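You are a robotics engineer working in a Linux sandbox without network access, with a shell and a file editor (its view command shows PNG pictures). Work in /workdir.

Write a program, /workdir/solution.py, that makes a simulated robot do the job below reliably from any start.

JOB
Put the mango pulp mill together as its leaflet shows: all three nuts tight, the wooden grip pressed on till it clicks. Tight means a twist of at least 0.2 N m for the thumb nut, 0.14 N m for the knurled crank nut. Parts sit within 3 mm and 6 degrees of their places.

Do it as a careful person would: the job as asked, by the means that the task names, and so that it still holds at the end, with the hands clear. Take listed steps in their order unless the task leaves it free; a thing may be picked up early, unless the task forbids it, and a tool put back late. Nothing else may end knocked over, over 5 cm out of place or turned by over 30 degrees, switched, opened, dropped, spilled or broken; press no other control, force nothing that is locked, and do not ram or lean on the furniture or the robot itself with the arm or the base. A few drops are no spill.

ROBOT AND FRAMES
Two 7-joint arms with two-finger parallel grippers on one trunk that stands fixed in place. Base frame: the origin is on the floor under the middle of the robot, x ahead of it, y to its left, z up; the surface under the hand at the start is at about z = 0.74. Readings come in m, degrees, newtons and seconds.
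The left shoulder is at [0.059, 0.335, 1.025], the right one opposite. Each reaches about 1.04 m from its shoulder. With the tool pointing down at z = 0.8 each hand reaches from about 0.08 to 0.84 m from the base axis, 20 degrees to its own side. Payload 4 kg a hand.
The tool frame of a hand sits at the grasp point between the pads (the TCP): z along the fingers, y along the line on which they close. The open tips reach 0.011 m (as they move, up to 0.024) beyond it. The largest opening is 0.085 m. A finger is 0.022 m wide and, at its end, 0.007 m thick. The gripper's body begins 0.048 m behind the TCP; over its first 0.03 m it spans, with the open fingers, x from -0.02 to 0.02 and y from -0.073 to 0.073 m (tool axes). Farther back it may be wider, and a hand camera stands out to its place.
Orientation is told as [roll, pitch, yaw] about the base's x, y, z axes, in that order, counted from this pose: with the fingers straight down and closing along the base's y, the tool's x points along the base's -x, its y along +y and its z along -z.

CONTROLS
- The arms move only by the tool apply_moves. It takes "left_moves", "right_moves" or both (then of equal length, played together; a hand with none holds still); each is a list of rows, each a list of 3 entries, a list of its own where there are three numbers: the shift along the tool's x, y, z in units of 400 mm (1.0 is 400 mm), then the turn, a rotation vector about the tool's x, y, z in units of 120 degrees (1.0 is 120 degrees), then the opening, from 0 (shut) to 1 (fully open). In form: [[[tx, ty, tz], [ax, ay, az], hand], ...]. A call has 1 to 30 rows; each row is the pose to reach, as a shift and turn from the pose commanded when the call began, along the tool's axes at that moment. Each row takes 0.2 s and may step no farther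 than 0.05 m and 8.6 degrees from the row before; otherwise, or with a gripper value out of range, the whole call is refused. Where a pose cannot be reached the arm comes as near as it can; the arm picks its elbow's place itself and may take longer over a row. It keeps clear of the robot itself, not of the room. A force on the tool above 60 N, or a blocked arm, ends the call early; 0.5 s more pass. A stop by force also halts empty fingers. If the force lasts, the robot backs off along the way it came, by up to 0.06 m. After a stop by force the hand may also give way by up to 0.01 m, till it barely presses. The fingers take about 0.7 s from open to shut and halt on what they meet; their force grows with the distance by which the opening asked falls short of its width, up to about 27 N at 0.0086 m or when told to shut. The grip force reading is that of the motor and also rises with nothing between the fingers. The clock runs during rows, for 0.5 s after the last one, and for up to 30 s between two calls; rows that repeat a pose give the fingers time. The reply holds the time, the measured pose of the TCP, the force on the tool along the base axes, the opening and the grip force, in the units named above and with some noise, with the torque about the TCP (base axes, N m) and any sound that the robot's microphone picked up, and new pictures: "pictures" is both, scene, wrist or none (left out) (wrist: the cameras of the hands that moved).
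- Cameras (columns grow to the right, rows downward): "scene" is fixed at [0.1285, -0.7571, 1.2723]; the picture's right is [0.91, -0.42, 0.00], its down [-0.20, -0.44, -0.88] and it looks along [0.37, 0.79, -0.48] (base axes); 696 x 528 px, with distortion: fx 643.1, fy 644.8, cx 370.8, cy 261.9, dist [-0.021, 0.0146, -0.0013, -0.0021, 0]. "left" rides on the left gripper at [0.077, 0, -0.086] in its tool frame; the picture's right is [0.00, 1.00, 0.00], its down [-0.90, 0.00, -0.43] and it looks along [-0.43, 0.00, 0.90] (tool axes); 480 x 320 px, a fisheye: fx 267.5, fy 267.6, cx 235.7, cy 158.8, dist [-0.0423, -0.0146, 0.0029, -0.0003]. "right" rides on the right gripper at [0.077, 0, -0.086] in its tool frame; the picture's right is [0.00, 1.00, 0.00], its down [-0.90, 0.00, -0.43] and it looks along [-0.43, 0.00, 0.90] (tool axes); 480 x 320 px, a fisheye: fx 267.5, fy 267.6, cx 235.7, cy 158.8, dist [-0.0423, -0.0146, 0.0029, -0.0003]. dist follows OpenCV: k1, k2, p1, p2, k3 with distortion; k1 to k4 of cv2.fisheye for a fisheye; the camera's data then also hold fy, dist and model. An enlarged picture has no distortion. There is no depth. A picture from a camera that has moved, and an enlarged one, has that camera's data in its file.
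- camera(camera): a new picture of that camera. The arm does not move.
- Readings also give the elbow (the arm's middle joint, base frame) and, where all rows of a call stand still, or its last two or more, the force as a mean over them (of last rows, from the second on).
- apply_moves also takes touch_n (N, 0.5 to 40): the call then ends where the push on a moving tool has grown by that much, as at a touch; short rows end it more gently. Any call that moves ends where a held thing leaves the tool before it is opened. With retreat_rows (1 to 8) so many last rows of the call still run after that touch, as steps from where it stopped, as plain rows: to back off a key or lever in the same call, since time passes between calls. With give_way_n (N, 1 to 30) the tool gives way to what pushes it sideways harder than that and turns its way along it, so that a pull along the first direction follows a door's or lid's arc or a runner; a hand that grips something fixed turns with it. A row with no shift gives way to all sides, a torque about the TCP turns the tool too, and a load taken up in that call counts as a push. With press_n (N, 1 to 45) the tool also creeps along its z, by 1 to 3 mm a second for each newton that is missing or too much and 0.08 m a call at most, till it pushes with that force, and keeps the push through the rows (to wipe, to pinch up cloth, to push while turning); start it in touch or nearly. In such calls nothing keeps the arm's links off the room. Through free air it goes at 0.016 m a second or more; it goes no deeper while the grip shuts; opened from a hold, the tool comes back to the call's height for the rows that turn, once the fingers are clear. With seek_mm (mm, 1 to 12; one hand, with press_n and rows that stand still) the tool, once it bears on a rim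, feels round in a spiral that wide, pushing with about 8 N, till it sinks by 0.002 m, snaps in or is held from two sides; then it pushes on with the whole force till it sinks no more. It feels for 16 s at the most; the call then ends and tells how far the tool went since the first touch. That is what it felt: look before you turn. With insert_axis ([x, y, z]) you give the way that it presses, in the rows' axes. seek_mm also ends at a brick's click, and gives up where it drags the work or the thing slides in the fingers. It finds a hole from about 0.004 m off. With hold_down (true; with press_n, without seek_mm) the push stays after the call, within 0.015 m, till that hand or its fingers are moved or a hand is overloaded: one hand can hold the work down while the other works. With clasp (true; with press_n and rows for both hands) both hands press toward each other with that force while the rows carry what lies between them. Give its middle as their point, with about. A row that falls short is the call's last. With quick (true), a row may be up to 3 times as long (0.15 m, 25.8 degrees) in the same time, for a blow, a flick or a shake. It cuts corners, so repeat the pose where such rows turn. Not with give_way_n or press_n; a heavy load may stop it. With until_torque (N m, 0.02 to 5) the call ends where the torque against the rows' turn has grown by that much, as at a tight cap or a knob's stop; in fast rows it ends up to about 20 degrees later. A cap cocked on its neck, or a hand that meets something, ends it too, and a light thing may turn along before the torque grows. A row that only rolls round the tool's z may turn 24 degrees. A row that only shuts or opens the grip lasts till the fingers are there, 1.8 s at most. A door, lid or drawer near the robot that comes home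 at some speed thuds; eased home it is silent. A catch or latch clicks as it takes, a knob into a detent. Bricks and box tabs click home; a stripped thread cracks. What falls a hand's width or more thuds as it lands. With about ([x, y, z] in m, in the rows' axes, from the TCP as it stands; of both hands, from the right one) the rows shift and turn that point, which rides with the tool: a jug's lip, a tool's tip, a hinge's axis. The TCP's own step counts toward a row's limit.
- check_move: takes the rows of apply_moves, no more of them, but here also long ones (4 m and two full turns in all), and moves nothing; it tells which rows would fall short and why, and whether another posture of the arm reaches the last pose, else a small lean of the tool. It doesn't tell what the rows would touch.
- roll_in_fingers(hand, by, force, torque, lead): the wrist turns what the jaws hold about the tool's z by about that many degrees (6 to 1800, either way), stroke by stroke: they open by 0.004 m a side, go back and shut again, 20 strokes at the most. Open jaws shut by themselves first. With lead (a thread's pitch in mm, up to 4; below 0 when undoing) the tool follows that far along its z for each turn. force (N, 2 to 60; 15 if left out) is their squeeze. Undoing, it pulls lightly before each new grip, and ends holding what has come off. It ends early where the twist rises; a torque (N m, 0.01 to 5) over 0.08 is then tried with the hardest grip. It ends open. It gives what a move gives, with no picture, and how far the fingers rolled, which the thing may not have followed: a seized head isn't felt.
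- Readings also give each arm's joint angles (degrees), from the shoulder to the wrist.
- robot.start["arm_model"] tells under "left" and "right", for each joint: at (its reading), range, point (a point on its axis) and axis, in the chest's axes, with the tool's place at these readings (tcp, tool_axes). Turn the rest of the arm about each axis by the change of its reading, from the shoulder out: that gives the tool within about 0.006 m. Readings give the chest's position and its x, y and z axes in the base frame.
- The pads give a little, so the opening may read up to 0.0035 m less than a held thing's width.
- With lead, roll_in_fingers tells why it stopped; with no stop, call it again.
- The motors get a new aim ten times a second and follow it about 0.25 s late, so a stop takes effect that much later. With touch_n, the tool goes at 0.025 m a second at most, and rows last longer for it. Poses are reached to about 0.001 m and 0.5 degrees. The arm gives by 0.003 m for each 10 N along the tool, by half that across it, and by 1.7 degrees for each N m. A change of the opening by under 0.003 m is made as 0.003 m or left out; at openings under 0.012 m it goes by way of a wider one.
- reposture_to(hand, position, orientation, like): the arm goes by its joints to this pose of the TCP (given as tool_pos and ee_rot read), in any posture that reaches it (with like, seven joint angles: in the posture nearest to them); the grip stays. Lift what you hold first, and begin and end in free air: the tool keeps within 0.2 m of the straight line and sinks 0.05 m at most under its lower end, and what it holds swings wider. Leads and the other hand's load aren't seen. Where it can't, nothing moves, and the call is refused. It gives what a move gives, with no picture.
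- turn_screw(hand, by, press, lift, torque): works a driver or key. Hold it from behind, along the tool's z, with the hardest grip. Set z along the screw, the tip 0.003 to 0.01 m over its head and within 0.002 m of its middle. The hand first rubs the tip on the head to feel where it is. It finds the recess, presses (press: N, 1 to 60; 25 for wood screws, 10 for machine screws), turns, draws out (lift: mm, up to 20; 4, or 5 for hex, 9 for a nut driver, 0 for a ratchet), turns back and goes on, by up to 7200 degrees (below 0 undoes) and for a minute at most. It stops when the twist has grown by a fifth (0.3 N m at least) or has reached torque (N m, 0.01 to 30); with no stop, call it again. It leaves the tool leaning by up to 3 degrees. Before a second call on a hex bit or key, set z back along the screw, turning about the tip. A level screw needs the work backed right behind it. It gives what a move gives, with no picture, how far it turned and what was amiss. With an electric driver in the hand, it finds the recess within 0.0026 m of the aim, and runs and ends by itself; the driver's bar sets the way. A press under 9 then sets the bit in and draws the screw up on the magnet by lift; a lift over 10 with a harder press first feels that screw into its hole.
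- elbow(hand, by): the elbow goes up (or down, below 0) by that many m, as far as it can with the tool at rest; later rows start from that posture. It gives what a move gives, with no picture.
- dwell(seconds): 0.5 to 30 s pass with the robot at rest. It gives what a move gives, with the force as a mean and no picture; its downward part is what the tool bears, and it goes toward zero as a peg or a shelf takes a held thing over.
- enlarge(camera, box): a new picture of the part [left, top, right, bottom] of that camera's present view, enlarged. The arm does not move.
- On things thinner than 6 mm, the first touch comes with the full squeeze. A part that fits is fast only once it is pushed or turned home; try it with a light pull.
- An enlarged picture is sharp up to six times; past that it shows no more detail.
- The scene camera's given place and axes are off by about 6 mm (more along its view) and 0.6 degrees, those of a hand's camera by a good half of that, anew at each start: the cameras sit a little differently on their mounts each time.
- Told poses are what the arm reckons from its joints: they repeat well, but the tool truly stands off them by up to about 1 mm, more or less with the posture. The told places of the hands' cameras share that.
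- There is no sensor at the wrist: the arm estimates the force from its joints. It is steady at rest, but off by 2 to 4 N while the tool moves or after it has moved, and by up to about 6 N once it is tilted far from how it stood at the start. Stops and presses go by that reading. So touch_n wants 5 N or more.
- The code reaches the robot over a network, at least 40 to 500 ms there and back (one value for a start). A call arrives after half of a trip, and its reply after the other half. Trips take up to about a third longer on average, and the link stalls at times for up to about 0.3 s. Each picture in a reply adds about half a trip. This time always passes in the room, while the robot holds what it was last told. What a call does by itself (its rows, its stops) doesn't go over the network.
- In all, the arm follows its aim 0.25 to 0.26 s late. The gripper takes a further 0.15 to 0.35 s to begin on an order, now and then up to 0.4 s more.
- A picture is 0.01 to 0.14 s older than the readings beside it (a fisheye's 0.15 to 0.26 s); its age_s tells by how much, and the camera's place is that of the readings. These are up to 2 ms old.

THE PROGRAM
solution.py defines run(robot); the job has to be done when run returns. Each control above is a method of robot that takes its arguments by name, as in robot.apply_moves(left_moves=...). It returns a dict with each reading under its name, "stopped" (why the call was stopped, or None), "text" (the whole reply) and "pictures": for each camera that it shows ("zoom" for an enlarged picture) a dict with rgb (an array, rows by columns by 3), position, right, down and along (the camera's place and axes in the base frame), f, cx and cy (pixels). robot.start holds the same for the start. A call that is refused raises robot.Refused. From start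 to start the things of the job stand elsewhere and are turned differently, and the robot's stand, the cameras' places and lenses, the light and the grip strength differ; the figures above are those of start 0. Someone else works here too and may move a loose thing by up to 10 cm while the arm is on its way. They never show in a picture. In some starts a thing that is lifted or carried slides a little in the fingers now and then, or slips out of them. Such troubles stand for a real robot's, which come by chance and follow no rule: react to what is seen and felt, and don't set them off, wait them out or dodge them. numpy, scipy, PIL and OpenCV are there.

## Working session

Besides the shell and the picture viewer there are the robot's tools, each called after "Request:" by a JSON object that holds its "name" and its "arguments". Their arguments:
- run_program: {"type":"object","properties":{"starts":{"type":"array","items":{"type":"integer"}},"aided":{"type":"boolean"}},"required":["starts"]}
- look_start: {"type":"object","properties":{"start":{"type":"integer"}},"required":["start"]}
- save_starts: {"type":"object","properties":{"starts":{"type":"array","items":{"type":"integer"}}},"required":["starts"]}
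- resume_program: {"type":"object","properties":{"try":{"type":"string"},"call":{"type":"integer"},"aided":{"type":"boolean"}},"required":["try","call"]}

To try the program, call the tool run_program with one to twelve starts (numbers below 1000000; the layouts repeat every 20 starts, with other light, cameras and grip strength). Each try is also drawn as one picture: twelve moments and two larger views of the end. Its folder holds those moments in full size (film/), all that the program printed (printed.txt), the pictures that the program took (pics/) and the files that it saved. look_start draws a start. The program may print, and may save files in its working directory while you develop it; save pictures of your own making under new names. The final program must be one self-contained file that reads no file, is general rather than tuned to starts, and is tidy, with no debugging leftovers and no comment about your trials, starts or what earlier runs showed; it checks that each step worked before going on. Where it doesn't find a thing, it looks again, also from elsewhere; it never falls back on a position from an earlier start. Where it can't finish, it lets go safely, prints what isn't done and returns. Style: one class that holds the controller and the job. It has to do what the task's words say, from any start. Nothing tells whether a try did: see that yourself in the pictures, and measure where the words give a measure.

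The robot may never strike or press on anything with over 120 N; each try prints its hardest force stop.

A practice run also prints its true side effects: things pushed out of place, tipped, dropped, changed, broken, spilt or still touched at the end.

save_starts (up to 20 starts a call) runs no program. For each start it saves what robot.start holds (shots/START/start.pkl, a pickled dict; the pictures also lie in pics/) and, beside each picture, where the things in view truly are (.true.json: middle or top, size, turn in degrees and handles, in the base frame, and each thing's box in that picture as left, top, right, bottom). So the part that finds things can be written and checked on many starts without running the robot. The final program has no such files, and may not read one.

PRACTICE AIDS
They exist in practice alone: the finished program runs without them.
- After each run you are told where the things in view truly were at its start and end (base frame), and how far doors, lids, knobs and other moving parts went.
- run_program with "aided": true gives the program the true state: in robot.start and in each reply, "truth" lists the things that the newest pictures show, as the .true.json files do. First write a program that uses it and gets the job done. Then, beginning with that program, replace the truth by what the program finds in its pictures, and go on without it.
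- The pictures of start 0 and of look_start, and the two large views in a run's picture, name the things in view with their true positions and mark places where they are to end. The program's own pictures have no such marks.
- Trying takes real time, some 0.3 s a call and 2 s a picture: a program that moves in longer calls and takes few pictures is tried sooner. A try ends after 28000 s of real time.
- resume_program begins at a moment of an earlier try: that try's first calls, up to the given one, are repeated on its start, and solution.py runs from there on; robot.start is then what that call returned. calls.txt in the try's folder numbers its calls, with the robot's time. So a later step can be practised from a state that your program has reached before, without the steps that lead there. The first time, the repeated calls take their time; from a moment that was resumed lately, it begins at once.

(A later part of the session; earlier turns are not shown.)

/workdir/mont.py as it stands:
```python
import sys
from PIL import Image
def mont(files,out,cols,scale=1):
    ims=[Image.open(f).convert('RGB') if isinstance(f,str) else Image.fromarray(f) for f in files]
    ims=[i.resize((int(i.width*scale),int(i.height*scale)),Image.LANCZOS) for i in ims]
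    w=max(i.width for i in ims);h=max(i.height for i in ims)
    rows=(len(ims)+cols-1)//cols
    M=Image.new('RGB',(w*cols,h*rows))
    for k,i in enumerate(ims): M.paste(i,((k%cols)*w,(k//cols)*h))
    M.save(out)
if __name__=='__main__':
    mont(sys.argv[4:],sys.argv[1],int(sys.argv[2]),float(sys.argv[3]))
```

```bash
cd /workdir; cat dev/dbg.py dev/refit.py dev/aimstats.py dev/mock.py dev/ld.py
```

```text
# ======== development only ========
import pickle, time, traceback
_LOG=open('log.txt','w'); _N=[0,0]; _JOB=[None]
def log(*a):
    _LOG.write(' '.join(str(np.round(x,2).tolist()) if isinstance(x,(np.ndarray,float)) else str(x) for x in a)+'\n'); _LOG.flush()
def ps(P):
    e=Rotation.from_matrix(P.R if P.R[2,2]>0.2 else P.R@FINGERS_DOWN).as_euler('xyz',degrees=True)
    return '(%.1f %.1f %.1f | %.1f %.1f %.1f)'%(*P.p,*e)
_call=MillJob.call
def _c(self,control,**k):
    _JOB[0]=self; _N[0]+=1; r=_call(self,control,**k)
    if r.get('truth'): self.truth=r['truth']
    if control in('enlarge','camera') or 'left_tool_pos' not in r: return r
    for h in ([k['hand']] if 'hand' in k else [h for h in SIDE if h+'_moves' in k] or [RIGHT]):
        extra=[l for l in r['text'].split('\n') if not l.startswith(('clock','left_','right_','chest')) and 'joints allow a turn' not in l]
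        extra=[l.replace('the force on the tool changed by as much as was asked; the commanded pose now lies on the row\'s line, as far along as the tool got','TOUCH') for l in extra]
        o={a:b for a,b in k.items() if a not in('left_moves','right_moves','pictures','hand')}
        if 'heard' in r['text']: extra.append('KEY '+repr(r.get('heard')))
        log(f"  #{_N[0]} t{r['clock']:.0f} {h[0]} {control[:5]}",o or '',ps(self.tool(h)),'F',r[h+'_contact_force'],'Mz',r[h+'_moment'][2],'w %.1f'%self.width(h),'j67 %.0f %.0f'%tuple(r[h+'_joint angles'][5:]),'el %.0f %.0f %.0f'%tuple(1000*np.array(r[h+'_elbow'])),*extra)
    return r
MillJob.call=_c
_fit=fit_edges
def overlay(v,solids,pose,others):
    im=(255*(v.rgb/255)**.8).astype(np.uint8).copy(); rows=visible_edges(solids,pose,v.camera.p,[v.gripper,*others])
    for u in v.project(pose(rows[:,:3])): cv2.circle(im,tuple(int(round(a*16)) for a in np.clip(u,-999,999)),10,(255,0,255),-1,cv2.LINE_AA,4)
    return im
def _nm(solids): return next((p.name for p in [STAND]+PARTS if p.solids is solids),'stud')
def fit_edges(views,solids,pose,spread,others=(),**k):
    r=_fit(views,solids,pose,spread,others,**k); _N[1]+=1; name=_nm(solids); v=views[-1]
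    log(f'  FIT{_N[1]} {name}',ps(r.pose),'d',r.pose.p-(k.get('prior') or pose).p,'sup %.2f n %d'%(r.support,r.count))
    im=overlay(v,solids,r.pose,others); cv2.putText(im,f'{_N[1]} {name} {r.support:.2f}',(4,16),0,.55,(255,255,0),1,cv2.LINE_AA)
    cv2.imwrite(f'fit{_N[1]:03d}.jpg',im[:,:,::-1],[1,85])
    pickle.dump(dict(views=[(cv2.imencode('.jpg',v.rgb.astype(np.uint8),[1,97])[1],v.f,v.centre,v.camera.p,v.camera.R,v.tool.p,v.tool.R,v.width)],name=name,pose=(r.pose.p,r.pose.R),start=(pose.p,pose.R),
        others=[(_nm(s),q.p,q.R) for s,q in others],spread=spread,truth=getattr(_JOB[0],'truth',None)),open(f'fit{_N[1]:03d}.pkl','wb'))
    return r
_spot=spot
def spot(v,part,*a,**k):
    r=_spot(v,part,*a,**k); log('  SPOT',part.name,*['(%.0f %.0f %.0f)'%(*p.p[:2],p.yaw) for p in r])
    if not hasattr(v,'saved'):
        v.saved=1; cv2.imwrite(f'wide{_N[0]:04d}.jpg',v.rgb.astype(np.uint8)[:,:,::-1],[1,97]); pickle.dump((v.f,v.centre,v.camera.p,v.camera.R,v.tool.p,v.tool.R,v.width,getattr(_JOB[0],'truth',None)),open(f'wide{_N[0]:04d}.pkl','wb'))
    return r
_vi=View.__init__
def _v(self,picture,camera,tool,opening): _vi(self,picture,camera,tool,opening); self.width=opening
View.__init__=_v
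def shot(job,name,cam='scene',X=None,size=200):
    if X is None: p=job.call('camera',camera=cam)['pictures'][cam]
    else:
        c=job.scene; v=camera_pose(c).inv()(X); u=v[:2]/v[2]*c['f']+[c['cx'],c['cy']]; w=size/2/v[2]*c['f']; H,W=c['rgb'].shape[:2]
        p=job.call('enlarge',camera='scene',box=[int(np.clip(u[0]-w*1.3,0,W-60)),int(np.clip(u[1]-w,0,H-50)),int(np.clip(u[0]+w*1.3,60,W)),int(np.clip(u[1]+w,50,H))])['pictures']['zoom']
    cv2.imwrite(name+'.jpg',p['rgb'][:,:,::-1])
def truth(job,*names):
    for t in getattr(job,'truth',None) or []:
        if not names or any(n in t['name'] for n in names): log('  TRUE',t['name'],t['centre'],'yaw',t['yaw'],'tilt',t['tilt'],t['foot_top_z'])
def save_state(job,tag):
    d={k:v for k,v in job.__dict__.items() if k not in('robot','reading','truth')}
    class P(pickle.Pickler):
        def persistent_id(self,o):
            if isinstance(o,Part): return ('part',o.name)
            if isinstance(o,Pose): return ('pose',o.p.tolist(),o.R.tolist())
            if isinstance(o,np.ndarray) and o.ndim==3: return ('img',o.shape)
    with open(f'state_{_N[0]:04d}_{tag}.pkl','wb') as f: P(f,2).dump((_N,d))
    log('STATE',_N[0],tag)
def load_state(robot,blob):
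    import io,base64
    parts={p.name:p for p in [STAND]+PARTS}
    class U(pickle.Unpickler):
        def persistent_load(self,t):
            return parts[t[1]] if t[0]=='part' else Pose(t[1],t[2]) if t[0]=='pose' else np.zeros(t[1],np.uint8)
    n,d=U(io.BytesIO(base64.b64decode(blob))).load(); _N[:]=n
    j=MillJob.__new__(MillJob); j.__dict__.update(d); j.robot=robot; j.reading=robot.start; _JOB[0]=j
    return j
_init=MillJob.__init__
def _i(self,robot):
    _init(self,robot); self.scene=robot.start['pictures']['scene']; _JOB[0]=self
MillJob.__init__=_i
def _wrap(name,after=None):
    f=getattr(MillJob,name)
    def g(self,*a,**k):
        log(name.upper(),*[getattr(x,'name',x) for x in a if isinstance(x,(Part,str))])
        try: r=f(self,*a,**k)
        except Exception as e:
            if not hasattr(e,'told'):
                e.told=1; log('!!!',name,type(e).__name__,e)
                if not isinstance(e,Failed): log(traceback.format_exc())
                self.robot.dwell(seconds=1); _N[0]+=1; shot(self,f's_{_N[0]:04d}_trouble'); truth(self)
            raise
        if after: after(self,r,*a)
        return r
    setattr(MillJob,name,g)
def _held(j,r,hand,*a):
    p,h=j.held[hand]; log('  HELD',r,p.name,ps(h),'world',ps(j.tool(hand)@h)); truth(j,p.name.replace('crank nut','knurled'))
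def _lower(j,r,hand,goal,slack): log('  END',r,j.tool(hand).p-goal.p)
def _step(j,r,*a):
    shot(j,f's_{_N[0]:04d}',X=j.stand([0,0,130]),size=300)
    if j.mounted: log('SEAT',j.mounted[-1][0].name,ps(j.mounted[-1][1]),'stand',ps(j.stand),'lett',float(j.lettering)); truth(j,'stand',j.mounted[-1][0].name.replace('crank nut','knurled'),*(['paddle','crank'] if len(j.mounted)>8 else []))
    save_state(j,str(len(j.mounted)))
for _n in ('take','survey','find_stand','leave','screw','clear_hands','set_down','righting'): _wrap(_n)
_wrap('centre_crank',lambda j,r:rel(j,'centred')); _wrap('shift_crank',lambda j,r,*a:rel(j,'shifted')); _wrap('see_lag',lambda j,r:rel(j,'lag seen %.1f heading %.1f'%(j.lag,j.placed(CRANK).yaw))); _wrap('swing_crank',lambda j,r,*a:rel(j,'swung'))
_wrap('choose_grasp',lambda j,r,part,pose,sh:log('  GRASP',ps(pose),'tilt %.0f'%pose.tilt,r,'room %.1f'%j.room(part.hand,part.grasp(pose,*r),part.width+20,j.obstacles(part))))
_wrap('see_held',_held); _wrap('lower',_lower); _wrap('attempt',_step)
for _n in ('find_bearings','pinch_crank_nut','set_up_stand','mount_cup','mount_hopper','mount_sieve','mount_paddle','mount_sleeve','mount_bridge','mount_thumb_nut','mount_crank','mount_crank_nut','mount_grip','set_crank_along_bridge'): _wrap(_n)
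def rel(j,tag):
    shot(j,f's_{_N[0]:04d}_rel',X=j.stand([0,0,170]),size=200); T={t['name']:t for t in getattr(j,'truth',None) or []}
    y=lambda n:T[n]['yaw'] if n in T else np.nan
    log('REL',tag,'stand',y('pulp mill stand'),'crank',y('mill crank'),'paddle',y('mill paddle'),'nut',y('knurled crank nut'),'sieve',y('sieve disc'),'crank-paddle',wrap(y('mill crank')-y('mill paddle'),60),'nut-paddle',wrap(y('knurled crank nut')-y('mill paddle')))

def keep(j,v,tag):
    cv2.imwrite(f'k_{tag}.jpg',v.rgb.astype(np.uint8)[:,:,::-1],[1,97]); pickle.dump((v.f,v.centre,v.camera.p,v.camera.R,v.tool.p,v.tool.R,v.width,getattr(j,'truth',None)),open(f'k_{tag}.pkl','wb'))
import sys,pickle,glob
exec(open('/workdir/dev/ld.py').read())
NAMED={p.name:p.solids for p in [STAND]+PARTS}; NAMED['stud']=STUD_END
def load(f):
    d=pickle.load(open(f,'rb'))
    vs=[View(dict(rgb=cv2.imdecode(v[0],1),f=v[1],cx=v[2][0],cy=v[2][1]),Pose(v[3],v[4]),Pose(v[5],v[6]),v[7]) for v in d['views']]
    return vs[0],NAMED[d['name']],Pose(*d['start']),Pose(*d['pose']),[(NAMED[n],Pose(p,R)) for n,p,R in d['others']],d
def wide(f):
    v=pickle.load(open(f.replace('.jpg','.pkl'),'rb'))
    return View(dict(rgb=cv2.imread(f)[:,:,::-1],f=v[0],cx=v[1][0],cy=v[1][1]),Pose(v[2],v[3]),Pose(v[4],v[5]),v[6]),v[7]
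def ps(P):
    e=Rotation.from_matrix(P.R if P.R[2,2]>0 else P.R@FINGERS_DOWN).as_euler('xyz',degrees=True)
    return '(%.1f %.1f %.1f | %.1f %.1f %.1f)'%(*P.p,*e)
import re,glob,sys,numpy as np
rows=[]
for f in sorted(sum([glob.glob(f'runs/{r}_*/log.txt') for r in sys.argv[1:]],[])):
    T=open(f).read()
    for sec in re.split(r'\n(?=MOUNT_)',T):
        if not sec.startswith(('MOUNT_THUMB','MOUNT_CRANK_NUT')) or '\nSEAT' not in sec or '!!!' in sec: continue
        nm='thumb nut' if 'THUMB' in sec[:12] else 'knurled crank nut'
        h=list(re.finditer(r'HELD True .* world \((\S+) (\S+) (\S+)',sec))[-1]; H=np.array([float(x) for x in h.groups()])
        tr=lambda txt,P:min((np.array(eval(m))*1e3 for m in re.findall(r'TRUE '+nm+r' (\[[^\]]*\])',txt)),key=lambda q:np.linalg.norm(q[:2]-P[:2]))
        try: Ht=tr(sec[h.end():sec.index('LOWER',h.end())],H)
        except ValueError: continue
        s=list(re.finditer(r'stud \((\S+) (\S+) (\S+).*sup (\S+) n (\d+)',sec))[-1]; S=np.array([float(x) for x in s.groups()[:3]])
        St=tr(sec[sec.index('\nSEAT'):],S); R=np.array([[.5,-.866],[.866,.5]])
        e=np.array(eval(re.findall(r'END True (.*)',sec)[-1]))
        a,b=R@(H-Ht)[:2],R@(S-St)[:2]; rows.append((nm[0]=='t',*a,*b,*(b-a),'seek_mm' in sec))
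        print(f[9:-8],nm[:5],'held err',a.round(1),'stud err',b.round(1),'net',(b-a).round(1),'end',(R@e[:2]).round(1),'SEEK'*('seek_mm' in sec))
A=np.array(rows,float)
for k in (1,0): print(A[A[:,0]==k,1:7].mean(0).round(2),A[A[:,0]==k,1:7].std(0).round(2))
import sys,pickle,json,os
os.makedirs('/tmp/mock',exist_ok=True); os.chdir('/tmp/mock')
exec(open('/workdir/solution.py').read())
S=int(sys.argv[1]); st=pickle.load(open(f'/workdir/shots/{S}/start.pkl','rb'))
T=[t for c in('scene','left','right') for t in json.load(open(f'/workdir/shots/{S}/pics/000_{c}.true.json'))['things']]
NM={'pulp mill stand':STAND,'pulp cup':CUP,'mill hopper':HOPPER,'sieve disc':SIEVE,'mill paddle':PADDLE,'shaft sleeve':SLEEVE,'mill bridge':BRIDGE,'mill crank':CRANK,'thumb nut':THUMB_NUT,'knurled crank nut':CRANK_NUT,'crank grip':GRIP}
W={}
for t in T:
    if t['name'] in NM: W[(t['name'],tuple(t['centre']))]=[NM[t['name']],Pose.upright((*(np.array(t['centre'][:2])*1e3),NM[t['name']].rest),t['yaw'])]
W=list(W.values())
class R:
    class Refused(Exception): pass
    start=st
    def __init__(s):
        s.P={h:Pose.tool(np.array(st[h+'_tool_pos'])*1e3) for h in SIDE}; s.w={h:85. for h in SIDE}; s.y={h:0. for h in SIDE}; s.t=0; s.roll=0; s.far=0
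    def rep(s,**k):
        r=dict(stopped=None,text='',clock=s.t,pictures={})
        for h in SIDE:
            r.update({h+'_tool_pos':list(s.P[h].p/1e3),h+'_ee_rot':list(Rotation.from_matrix(s.P[h].R@FINGERS_DOWN).as_euler('xyz',degrees=True)),h+'_opening':s.w[h]/1e3,h+'_contact_force':[0,0,0],h+'_moment':[0,0,0],h+'_elbow':[0.2,SIDE[h]*0.4,1.3],h+'_joint angles':[0]*6+[150-SIDE[h]*s.y[h]]})
        r.update(k); return r
    def apply_moves(s,pictures,**k):
        h=LEFT if 'left_moves' in k else RIGHT; rows=k[h+'_moves']; assert 1<=len(rows)<=30,len(rows); P0=s.P[h]; j=_JOB[0]; out={}
        for t,a,w in rows:
            P=P0@Pose(np.array(t)*400,Rotation.from_rotvec(np.array(a)*120,degrees=True).as_matrix()); d=s.P[h].inv()@P
            assert np.linalg.norm(d.p)<=50 and np.degrees(Rotation.from_matrix(d.R).magnitude())<=8.6,(d.p,ps(d))
            if s.w[h]<12 and len(j.mounted)==0: [x.__setitem__(1,x[1].shifted(P.p-s.P[h].p)) for x in W if x[0] is STAND and not j.held[h]]
            s.y[h]+=wrap(P.yaw-s.P[h].yaw); s.P[h]=P; s.t+=.2
            reach=np.linalg.norm(P([0,0,-310])-SHOULDERS[h])
            if reach>725 or reach<270: log('!!! REACH',h,reach,ps(P))
            if abs(150-SIDE[h]*s.y[h])>170: log('!!! J7',h,s.y[h])
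        if 'touch_n' in k and j.held[h]: s.P[h]=s.P[h].shifted(9*UP*(s.P[h].p[2]<getattr(j,'gz',0))); out['stopped']='touch' if s.P[h].p[2]<getattr(j,'gz',0)+1 else None
        if k.get('press_n',0)>25: out['heard']='snap'
        s.w[h]=w*85 if w>0 else getattr(j,'wanted',STAND).width; s.t+=1
        return s.rep(**out)
    def enlarge(s,camera,box): s.t+=.5; return dict(pictures={'zoom':dict(rgb=np.random.randint(0,255,(480,480,3),np.uint8),f=300.,cx=240,cy=240)})
    def camera(s,camera): return dict(pictures={camera:st['pictures'][camera]})
    def dwell(s,seconds): return s.rep()
    def elbow(s,hand,by): return s.rep()
    def roll_in_fingers(s,hand,by,lead,torque):
        s.roll+=900; s.t+=65; d=s.roll>2500; s.roll*=s.roll<4400; s.P[hand]=Pose.tool(s.P[hand].p,29); s.y[hand]=-331+20
        return s.rep(**{'fingers rolled':900.,'stopped':'the twist rose' if d else None})
_tk=MillJob.pinch
def tk(s,part,*a): s.wanted=part; return _tk(s,part,*a)
MillJob.pinch=tk
_lw=MillJob.lower
def lw(s,hand,goal,slack): s.gz=goal.p[2]; return _lw(s,hand,goal,slack)
MillJob.lower=lw
fit_mount=lambda p,m,o:Fit(m,1,1)
_spot=lambda v,part,*a,**k:[p for q,p in W if q is part]
_f0=_fit; _ss=slide_search
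def _fit(views,solids,pose,spread,others=(),**k):
    _f0(views,solids,pose,spread,others,reaches=(1,)); return Fit(pose.spun(-4,pose.p) if solids is PADDLE.solids and _JOB[0].lag==0 else pose,.9,99)
def slide_search(v,s,p,*a,**k): _ss(v,s,p,1,*a[1:2],**{x:y for x,y in k.items() if x=='ways'}); return p
edge_score=lambda v,s,p,o:-abs(wrap(p.yaw-_JOB[0].hy))
_sc=MillJob.see_crank
def sc(s,yaw,droop=0): s.hy=yaw; return _sc(s,yaw,droop)
MillJob.see_crank=sc
run(R())
import sys,pickle
exec(open('/workdir/src/a_geom.py').read()); exec(open('/workdir/src/b_parts.py').read())
FC=np.load('/workdir/dev/fcal.npy')
def view0(f,ci=None):
    d=pickle.load(open(f,'rb')); C=np.array([d['right'],d['down'],d['along']]).T; u,_,v=np.linalg.svd(C)
    cal=FC[ci if ci is not None else {'left':0,'right':3}[d['hand']]]
    cam=Pose(np.array(d['position'])*1e3,u@v).nudged(np.r_[cal[:3]*1e3,np.degrees(cal[3:])])
    return View(d,cam,Pose(d['tool'][0]*1e3,d['tool'][1]),85)
def overlay(v,items,k=1,gam=.8,crop=None,others=()):
    im=cv2.resize((255*(v.rgb/255)**gam).astype(np.uint8),None,fx=k,fy=k,interpolation=cv2.INTER_CUBIC); allp=[]
    for n,(sol,pose) in enumerate(items):
        rows=visible_edges(sol,pose,v.camera.p,[v.gripper,*others,*[it for m,it in enumerate(items) if m!=n]])
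        for u in (v.project(pose(rows[:,:3]))+.5)*k-.5:
            cv2.circle(im,tuple(int(round(a*16)) for a in u),14,[(255,0,255),(0,255,255),(255,255,0)][n%3],-1,cv2.LINE_AA,4); allp.append(u)
    if crop:
        a=np.array(allp); lo=np.maximum(a.min(0)-crop,0).astype(int); hi=(a.max(0)+crop).astype(int); im=im[lo[1]:hi[1],lo[0]:hi[0]]
    return im
def tile(ims,cols,out):
    rows=[]
    for k in range(0,len(ims),cols):
        h=max(i.shape[0] for i in ims[k:k+cols])
        rows.append(np.hstack([np.pad(i,((0,h-i.shape[0]),(0,2),(0,0))) for i in ims[k:k+cols]]))
    w=max(r.shape[1] for r in rows); cv2.imwrite(out,np.vstack([np.pad(r,((0,2),(0,w-r.shape[1]),(0,0))) for r in rows])[:,:,::-1])
```

```bash
cd /workdir; ls runs | tail -15; grep -n "FIT.* stand\|^MOUNT\|stud\|END\|TRUE pulp mill stand" runs/027_start1/log.txt | head -90; grep -h "FIT.* stand" runs/027_*/log.txt | awk '{print $(NF-2), $NF}' | sort -n | head -40
```

```text
024_start19
025_start19
026_start19
027_start1
027_start11
027_start12
027_start13
027_start14
027_start15
027_start17
027_start4
027_start5
027_start6
027_start7
027_start8
9:  FIT1 stand (407.8 47.7 740.0 | 0.0 0.0 158.7) d [-0.38, -0.02, 0.0] sup 0.83 n 803
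10:  FIT2 stand (407.9 47.8 740.0 | 0.0 0.0 158.7) d [0.07, 0.07, 0.0] sup 0.79 n 803
16:MOUNT_CUP
45:  FIT13 stand (407.8 47.6 740.0 | 0.0 0.0 159.0) d [-0.16, -0.11, 0.0] sup 0.85 n 530
56:  END True [0.47, 0.23, 2.5]
62:  TRUE pulp mill stand [0.408, 0.047, 0.832] yaw -21.0 tilt 0 [0.74, 0.924]
66:MOUNT_HOPPER
103:  FIT27 stand (407.9 48.0 740.0 | 0.0 0.0 158.9) d [0.13, -0.49, 0.0] sup 0.82 n 427
114:  END True [0.57, -0.57, -0.69]
120:  TRUE pulp mill stand [0.408, 0.047, 0.832] yaw -21.0 tilt 0 [0.74, 0.924]
124:MOUNT_SIEVE
140:  FIT34 stand (407.8 47.8 740.0 | 0.0 0.0 159.0) d [-0.06, -0.26, 0.0] sup 0.85 n 252
151:  END True [0.2, -0.49, 0.37]
157:  TRUE pulp mill stand [0.408, 0.047, 0.832] yaw -21.0 tilt 0 [0.74, 0.924]
161:MOUNT_PADDLE
177:  FIT41 stand (406.9 47.7 740.0 | 0.0 0.0 158.7) d [0.04, -0.02, 0.0] sup 0.88 n 410
188:  END True [0.16, -0.44, -0.96]
194:  TRUE pulp mill stand [0.408, 0.047, 0.832] yaw -21.0 tilt 0 [0.74, 0.924]
198:MOUNT_SLEEVE
250:  FIT75 stand (407.6 47.2 740.0 | 0.0 0.0 158.4) d [-0.22, -0.58, 0.0] sup 0.82 n 247
264:  END True [0.46, 0.77, -1.24]
270:  TRUE pulp mill stand [0.408, 0.047, 0.832] yaw -21.0 tilt 0 [0.74, 0.924]
274:MOUNT_BRIDGE
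289:  FIT83 stand (407.2 46.3 740.0 | 0.0 0.0 157.8) d [-0.39, -0.85, 0.0] sup 0.66 n 228
301:  END True [0.72, 0.25, -0.46]
307:  TRUE pulp mill stand [0.408, 0.047, 0.832] yaw -21.0 tilt 0 [0.74, 0.924]
311:MOUNT_THUMB_NUT
326:  FIT90 stand (407.6 47.5 740.0 | 0.0 0.0 158.6) d [0.4, 1.23, 0.0] sup 0.83 n 198
334:  FIT94 stud (482.1 18.6 924.0 | 0.0 0.0 158.6) d [-0.05, -0.0, 0.0] sup 0.75 n 52
340:  END True [0.29, 0.03, -0.21]
353:  TRUE pulp mill stand [0.408, 0.048, 0.832] yaw -21.0 tilt 0 [0.74, 0.924]
358:MOUNT_THUMB_NUT
374:  FIT98 stand (406.7 47.6 740.0 | 0.0 0.0 158.3) d [-0.02, 0.06, 0.0] sup 0.83 n 299
382:  FIT102 stud (332.7 77.6 924.0 | 0.0 0.0 158.3) d [0.04, 0.24, 0.0] sup 0.66 n 44
388:  END True [-0.15, -0.62, -0.01]
404:  TRUE pulp mill stand [0.408, 0.047, 0.832] yaw -21.0 tilt 0 [0.74, 0.924]
409:MOUNT_CRANK
425:  FIT106 stand (408.6 48.1 740.0 | 0.0 0.0 158.9) d [1.03, -0.35, 0.0] sup 0.75 n 207
440:  END True [0.65, -0.01, -0.01]
445:  TRUE pulp mill stand [0.408, 0.047, 0.832] yaw -21.0 tilt 0 [0.74, 0.924]
453:MOUNT_CRANK_NUT
494:  FIT130 stand (410.9 44.1 740.0 | 0.0 0.0 158.7) d [-0.22, -0.64, 0.0] sup 0.30 n 71
499:  FIT131 stand (407.9 48.0 740.0 | 0.0 0.0 157.8) d [-1.08, -1.08, 0.0] sup 0.62 n 149
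500:  FIT132 stand (408.5 48.3 740.0 | 0.0 0.0 157.7) d [-0.2, -0.53, 0.0] sup 0.61 n 193
503:  FIT133 stand (412.4 44.7 740.0 | 0.0 0.0 157.8) d [1.34, -0.29, 0.0] sup 0.41 n 80
508:  FIT134 stand (407.7 48.5 740.0 | 0.0 0.0 157.7) d [-0.83, -0.52, 0.0] sup 0.72 n 148
509:  FIT135 stand (407.8 48.4 740.0 | 0.0 0.0 157.8) d [-0.7, -0.04, 0.0] sup 0.64 n 192
512:  FIT136 stand (410.4 46.0 740.0 | 0.0 0.0 158.5) d [-0.7, 0.99, 0.0] sup 0.42 n 93
517:  FIT137 stand (408.6 46.6 740.0 | 0.0 0.0 158.8) d [-1.63, 0.24, 0.0] sup 0.50 n 113
518:  FIT138 stand (411.5 46.7 740.0 | 0.0 0.0 159.4) d [1.24, 0.1, 0.0] sup 0.57 n 138
521:  FIT139 stand (412.7 45.2 740.0 | 0.0 0.0 159.4) d [1.18, 0.15, 0.0] sup 0.39 n 114
526:  FIT140 stand (407.9 48.1 740.0 | 0.0 0.0 157.8) d [-1.0, -0.87, 0.0] sup 0.68 n 146
527:  FIT141 stand (408.7 48.5 740.0 | 0.0 0.0 157.5) d [0.03, -0.41, 0.0] sup 0.64 n 191
530:  FIT142 stand (409.2 43.1 740.0 | 0.0 0.0 155.6) d [-1.21, -2.05, 0.0] sup 0.54 n 78
537:  FIT146 stud (411.0 42.8 939.9 | 0.0 0.0 155.6) d [-0.19, -0.11, 0.0] sup 0.83 n 6
546:  END True [4.13, -5.09, -2.89]
568:!!! screw Lost the crank nut came off its stud
569:  TRUE pulp mill stand [0.408, 0.047, 0.832] yaw -21.0 tilt 0 [0.74, 0.924]
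591:MOUNT_CRANK_NUT
943:  TRUE pulp mill stand [0.408, 0.047, 0.832] yaw -21.0 tilt 0 [0.74, 0.924]
0.16 453
0.23 239
0.24 221
0.25 379
0.30 71
0.34 208
0.39 114
0.41 80
0.42 285
0.42 93
0.46 203
0.49 189
0.50 113
0.51 852
0.51 853
0.54 78
0.55 231
0.57 138
0.59 221
0.59 223
0.61 193
0.61 221
0.62 149
0.62 825
0.62 87
0.63 226
0.64 191
0.64 192
0.65 221
0.65 825
0.66 183
0.66 228
0.66 231
0.68 146
0.68 219
0.68 227
0.68 332
0.69 143
0.69 228
0.69 409
```

```bash
cd /workdir; python3 mont.py v/a.png 3 0.9 runs/027_start1/fit130.jpg runs/027_start1/fit133.jpg runs/027_start1/fit142.jpg runs/027_start1/fit146.jpg runs/027_start1/fit106.jpg runs/027_start1/fit083.jpg; sed -n 453,548p runs/027_start1/log.txt | cut -c1-200
```

```text
MOUNT_CRANK_NUT
TAKE crank nut
SURVEY crank nut
  #244 t805 r apply  (403.2 -43.8 1020.3 | 0.0 3.3 171.8) F [1.7, 2.0, 0.2] Mz 0.03 w 36.3 j67 70 -51 el 166 -246 1423
  #245 t808 r apply  (398.7 -104.9 1037.1 | -0.1 6.0 -130.5) F [-0.4, 0.1, 0.6] Mz -0.01 w 36.3 j67 67 16 el 132 -303 1438
  #246 t810 r apply  (393.8 -166.0 1053.2 | 0.2 8.7 -72.6) F [-1.2, 0.4, -2.0] Mz -0.12 w 36.3 j67 74 89 el 126 -326 1440
  #247 t812 r apply  (391.8 -196.3 1061.5 | 0.2 10.0 -43.9) F [-0.6, 0.3, -0.7] Mz -0.01 w 36.3 j67 82 120 el 139 -332 1438
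  #248 t814 r apply  (389.9 -227.3 1070.2 | 0.0 11.7 -14.9) F [0.2, 0.4, 0.1] Mz 0.04 w 36.3 j67 89 149 el 157 -337 1434
  SPOT crank nut (304 -318 -0) (522 -377 -0) (620 -170 -0) (816 -8 -0)
  FIT112 crank nut (305.5 -318.8 744.6 | 0.0 0.0 0.0) d [0.38, 0.96, 0.57] sup 0.49 n 84
  FIT113 sleeve (304.8 -320.7 742.6 | 0.0 0.0 0.0) d [-0.03, -0.58, -1.45] sup 0.34 n 148
  FIT114 grip (305.0 -320.5 744.0 | 0.0 0.0 0.0) d [0.08, 0.24, 0.01] sup 0.37 n 115
  FIT115 crank nut (514.0 -374.2 744.1 | 0.0 0.0 0.0) d [-0.27, -0.43, 0.14] sup 0.28 n 82
  FIT116 sleeve (518.0 -375.4 743.6 | 0.0 0.0 0.0) d [-0.55, 0.75, -0.36] sup 0.23 n 141
  FIT117 grip (519.1 -377.2 743.6 | 0.0 0.0 0.0) d [-0.01, 0.19, -0.37] sup 0.18 n 111
  SPOT grip (364 -332 -0) (544 -128 -0) (489 -384 -0) (663 -377 -0)
  FIT118 grip (365.3 -331.3 745.8 | 0.0 0.0 0.0) d [-0.46, 0.69, 1.8] sup 0.84 n 114
  FIT119 sleeve (364.4 -336.6 744.0 | 0.0 0.0 0.0) d [-0.32, -0.15, 0.05] sup 0.21 n 148
  FIT120 crank nut (364.0 -338.8 743.9 | 0.0 0.0 0.0) d [-0.05, 0.2, -0.09] sup 0.51 n 83
  FIT121 grip (365.5 -331.8 744.0 | 0.0 0.0 0.0) d [0.06, -0.01, 0.0] sup 0.78 n 114
  #253 t818 r apply  (450.1 -172.0 1069.8 | 0.0 2.8 -15.1) F [1.0, 0.1, -0.5] Mz 0.08 w 36.3 j67 83 139 el 188 -319 1425
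  SPOT crank nut (304 -318 -0) (740 -26 -0) (698 -342 -0) (758 -119 -0)
  FIT122 crank nut (304.0 -320.5 744.6 | 0.0 0.0 0.0) d [0.04, -0.08, 0.64] sup 0.68 n 82
  FIT123 sleeve (304.4 -320.2 743.3 | 0.0 0.0 0.0) d [-0.16, -0.96, -0.7] sup 0.25 n 146
  FIT124 grip (310.2 -313.8 744.1 | 0.0 0.0 0.0) d [-0.14, -0.33, 0.09] sup 0.34 n 114
  FIT125 crank nut (303.8 -320.8 744.0 | 0.0 0.0 0.0) d [-0.01, -0.01, 0.0] sup 0.70 n 82
CHOOSE_GRASP crank nut
  GRASP (303.8 -320.8 744.0 | 0.0 0.0 0.0) tilt 0 (-35, 4) room 12.0
  #256 t821 r apply  (378.5 -248.0 1032.2 | 0.3 3.2 -24.9) F [1.7, 0.9, -0.6] Mz 0.04 w 42.4 j67 73 142 el 107 -337 1443
  #257 t823 r apply  (307.0 -323.6 994.9 | 0.0 4.0 -35.0) F [1.0, 0.1, -0.2] Mz 0.01 w 42.4 j67 67 148 el 44 -333 1445
  #258 t825 r apply  (306.8 -323.9 805.3 | -0.2 4.1 -35.0) F [1.2, 0.5, -0.6] Mz 0.06 w 42.4 j67 22 144 el 224 -357 1411
  FIT126 crank nut (304.7 -319.8 744.9 | 0.0 0.0 0.0) d [-0.16, -0.02, 0.91] sup 0.83 n 81
  FIT127 sleeve (299.2 -317.8 744.8 | 0.0 0.0 0.0) d [-0.01, -0.02, 0.75] sup 0.27 n 143
  FIT128 grip (302.6 -314.7 743.9 | 0.0 0.0 0.0) d [-0.1, -0.44, -0.13] sup 0.29 n 111
  FIT129 crank nut (305.1 -320.0 744.0 | 0.0 0.0 0.0) d [0.06, 0.0, 0.0] sup 0.84 n 81
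  #260 t828 r apply  (307.7 -321.8 790.1 | -0.2 4.1 -35.0) F [1.2, 1.0, -0.4] Mz 0.08 w 42.4 j67 18 142 el 245 -356 1402
  #261 t829 r apply {'touch_n': 9} (306.6 -321.1 771.9 | 0.1 3.7 -35.0) F [-0.6, 1.0, 1.0] Mz 0.04 w 42.4 j67 13 142 el 268 -356 1390
  #262 t831 r apply  (306.5 -321.1 772.0 | 0.1 3.7 -35.0) F [-0.6, 1.0, 1.0] Mz 0.03 w 21.6 j67 13 142 el 268 -356 1390
  #263 t833 r apply  (306.6 -320.9 998.1 | 0.1 3.7 -35.0) F [-1.0, 0.2, -1.2] Mz -0.07 w 21.6 j67 67 148 el 40 -332 1445
  #264 t836 r apply  (410.6 46.3 995.2 | -0.1 3.7 -60.1) F [-0.9, 1.4, -1.5] Mz 0.0 w 21.6 j67 73 68 el 243 -216 1386
  #265 t837 r apply  (409.7 46.0 991.3 | -0.1 3.7 -60.1) F [-0.4, 0.3, 0.2] Mz 0.09 w 21.6 j67 72 68 el 243 -216 1386
  FIT130 stand (410.9 44.1 740.0 | 0.0 0.0 158.7) d [-0.22, -0.64, 0.0] sup 0.30 n 71
FIND_STAND right
  #267 t839 r apply  (410.0 46.2 997.7 | 0.0 3.7 -60.1) F [-0.2, -0.8, -0.6] Mz -0.07 w 21.6 j67 74 68 el 242 -217 1387
  #268 t842 r apply  (429.6 -12.4 1069.3 | 0.2 5.7 -14.9) F [-0.6, 1.2, -1.3] Mz -0.02 w 21.6 j67 90 116 el 257 -262 1391
  SPOT stand (404 47 159)
  FIT131 stand (407.9 48.0 740.0 | 0.0 0.0 157.8) d [-1.08, -1.08, 0.0] sup 0.62 n 149
  FIT132 stand (408.5 48.3 740.0 | 0.0 0.0 157.7) d [-0.2, -0.53, 0.0] sup 0.61 n 193
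  #272 t847 r apply  (408.6 46.7 996.7 | 0.1 3.8 -60.1) F [0.8, -0.5, 0.1] Mz 0.05 w 21.6 j67 73 68 el 242 -219 1387
  #273 t849 r apply  (409.9 46.9 992.0 | 0.1 3.9 -60.1) F [0.1, -0.7, -0.9] Mz 0.08 w 21.6 j67 72 68 el 245 -218 1386
  FIT133 stand (412.4 44.7 740.0 | 0.0 0.0 157.8) d [1.34, -0.29, 0.0] sup 0.41 n 80
FIND_STAND right
  #275 t850 r apply  (410.3 47.0 997.0 | 0.1 3.9 -60.1) F [0.7, -0.5, -1.2] Mz 0.03 w 21.6 j67 73 68 el 243 -219 1387
  #276 t853 r apply  (429.6 -11.7 1069.7 | -0.2 5.6 -14.8) F [0.4, 0.2, -0.5] Mz 0.01 w 21.6 j67 90 116 el 259 -261 1389
  SPOT stand (404 47 159)
  FIT134 stand (407.7 48.5 740.0 | 0.0 0.0 157.7) d [-0.83, -0.52, 0.0] sup 0.72 n 148
  FIT135 stand (407.8 48.4 740.0 | 0.0 0.0 157.8) d [-0.7, -0.04, 0.0] sup 0.64 n 192
  #280 t859 r apply  (408.2 47.1 997.6 | 0.2 3.7 -59.8) F [0.0, 0.3, -0.1] Mz -0.02 w 21.6 j67 73 67 el 243 -220 1387
  #281 t860 r apply  (408.7 45.9 991.3 | 0.2 3.7 -60.3) F [-0.1, 1.7, 0.6] Mz 0.06 w 21.6 j67 72 67 el 244 -220 1387
  FIT136 stand (410.4 46.0 740.0 | 0.0 0.0 158.5) d [-0.7, 0.99, 0.0] sup 0.42 n 93
FIND_STAND right
  #283 t862 r apply  (408.4 46.1 996.6 | 0.2 3.7 -60.2) F [-0.1, 1.0, 0.0] Mz -0.08 w 21.6 j67 73 67 el 243 -220 1387
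  #284 t865 r apply  (431.0 -11.7 1069.9 | 0.0 5.9 -14.9) F [-0.2, 0.3, -1.1] Mz -0.01 w 21.6 j67 90 117 el 259 -260 1389
  SPOT stand (403 46 159)
  FIT137 stand (408.6 46.6 740.0 | 0.0 0.0 158.8) d [-1.63, 0.24, 0.0] sup 0.50 n 113
  FIT138 stand (411.5 46.7 740.0 | 0.0 0.0 159.4) d [1.24, 0.1, 0.0] sup 0.57 n 138
  #288 t870 r apply  (412.0 44.6 996.4 | 0.2 3.4 -60.2) F [0.5, -0.4, -0.1] Mz -0.04 w 21.6 j67 73 68 el 243 -218 1387
  #289 t872 r apply  (412.6 45.7 991.9 | 0.0 3.7 -59.7) F [-0.9, -0.3, 0.2] Mz 0.09 w 21.6 j67 73 68 el 246 -217 1385
  FIT139 stand (412.7 45.2 740.0 | 0.0 0.0 159.4) d [1.18, 0.15, 0.0] sup 0.39 n 114
FIND_STAND right
  #291 t873 r apply  (412.7 45.5 997.0 | 0.0 3.7 -59.7) F [-0.8, -0.4, -0.4] Mz 0.01 w 21.6 j67 74 68 el 244 -218 1386
  #292 t876 r apply  (429.7 -12.4 1069.9 | 0.0 5.7 -15.0) F [-0.8, 1.2, -1.4] Mz 0.03 w 21.6 j67 90 116 el 258 -262 1390
  SPOT stand (403 46 159)
  FIT140 stand (407.9 48.1 740.0 | 0.0 0.0 157.8) d [-1.0, -0.87, 0.0] sup 0.68 n 146
  FIT141 stand (408.7 48.5 740.0 | 0.0 0.0 157.5) d [0.03, -0.41, 0.0] sup 0.64 n 191
  #296 t882 r apply  (409.6 46.9 996.9 | 0.1 3.9 -60.3) F [-1.0, 0.9, 0.3] Mz -0.04 w 21.6 j67 73 67 el 244 -219 1387
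  #297 t883 r apply  (409.4 47.2 990.8 | 0.1 3.9 -59.7) F [-1.3, 1.5, 0.4] Mz 0.04 w 21.6 j67 72 68 el 246 -219 1386
  FIT142 stand (409.2 43.1 740.0 | 0.0 0.0 155.6) d [-1.21, -2.05, 0.0] sup 0.54 n 78
SEE_HELD right
  FIT143 crank nut (408.7 48.6 962.8 | 0.1 0.1 -24.7) d [0.18, -0.17, 0.01] sup 0.92 n 52
  FIT144 crank nut (408.8 48.5 962.8 | -0.3 -0.4 -24.7) d [0.26, -0.3, -0.03] sup 0.94 n 52
  FIT145 crank nut (408.8 48.5 962.8 | -0.3 -0.4 -24.7) d [0.26, -0.3, -0.03] sup 0.94 n 52
  HELD True crank nut (-0.3 0.1 28.0 | 2.3 -3.0 -35.1) world (408.7 48.6 962.8 | 0.1 0.1 -24.7)
  TRUE knurled crank nut [0.409, 0.049, 0.971] yaw -112.0 tilt 0 [0.963, 0.979]
  FIT146 stud (411.0 42.8 939.9 | 0.0 0.0 155.6) d [-0.19, -0.11, 0.0] sup 0.83 n 6
  #301 t885 r apply  (411.5 41.0 990.5 | -0.1 3.4 -60.3) F [-1.5, 2.0, -1.1] Mz -0.05 w 21.6 j67 72 68 el 245 -220 1386
  #302 t886 r apply  (412.1 42.3 983.9 | 0.1 3.9 -59.7) F [-1.3, 0.9, -0.4] Mz -0.03 w 21.6 j67 71 68 el 248 -221 1385
  #303 t888 r apply {'touch_n': 9} (411.7 41.2 970.1 | 0.5 3.6 -60.1) F [-0.3, 0.6, -0.8] Mz 0.09 w 21.6 j67 68 68 el 249 -219 1384
LOWER right
  #304 t890 r apply {'touch_n': 7} (412.2 41.1 966.9 | 0.0 3.8 -60.2) F [-0.1, 0.2, 0.3] Mz -0.01 w 21.6 j67 68 68 el 252 -218 1382 stopped in row 8 (right hand): TOUCH
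  #305 t892 r apply {'touch_n': 7} (412.5 41.1 966.9 | 0.0 3.8 -60.1) F [0.5, 0.2, -0.8] Mz -0.06 w 21.6 j67 68 68 el 252 -218 1382 stopped in row 6 (right hand): TOUCH
  #306 t898 r apply {'press_n': 8, 'seek_mm': 3} (414.8 36.3 960.7 | 0.0 3.9 -59.8) F [-0.2, 0.5, 0.2] Mz -0.05 w 21.6 j67 67 68 el 254 -221 1382 the right tool went since the first touch: [0.0019, -0
  #307 t900 r apply {'touch_n': 7} (415.8 36.3 960.0 | 0.1 3.9 -59.8) F [0.3, 0.6, -0.2] Mz -0.01 w 21.6 j67 67 69 el 255 -221 1381 stopped in row 6 (right hand): TOUCH
  END True [4.13, -5.09, -2.89]
  #308 t902 l apply  (409.2 366.4 1068.6 | -0.1 8.4 50.6) F [-0.9, 0.7, 0.7] Mz -0.12 w 30.9 j67 85 123 el 130 447 1423
  #309 t904 l apply  (418.3 364.1 1066.6 | 0.1 6.8 92.4) F [-1.1, 0.7, 0.1] Mz -0.03 w 30.9 j67 78 89 el 109 408 1435
```

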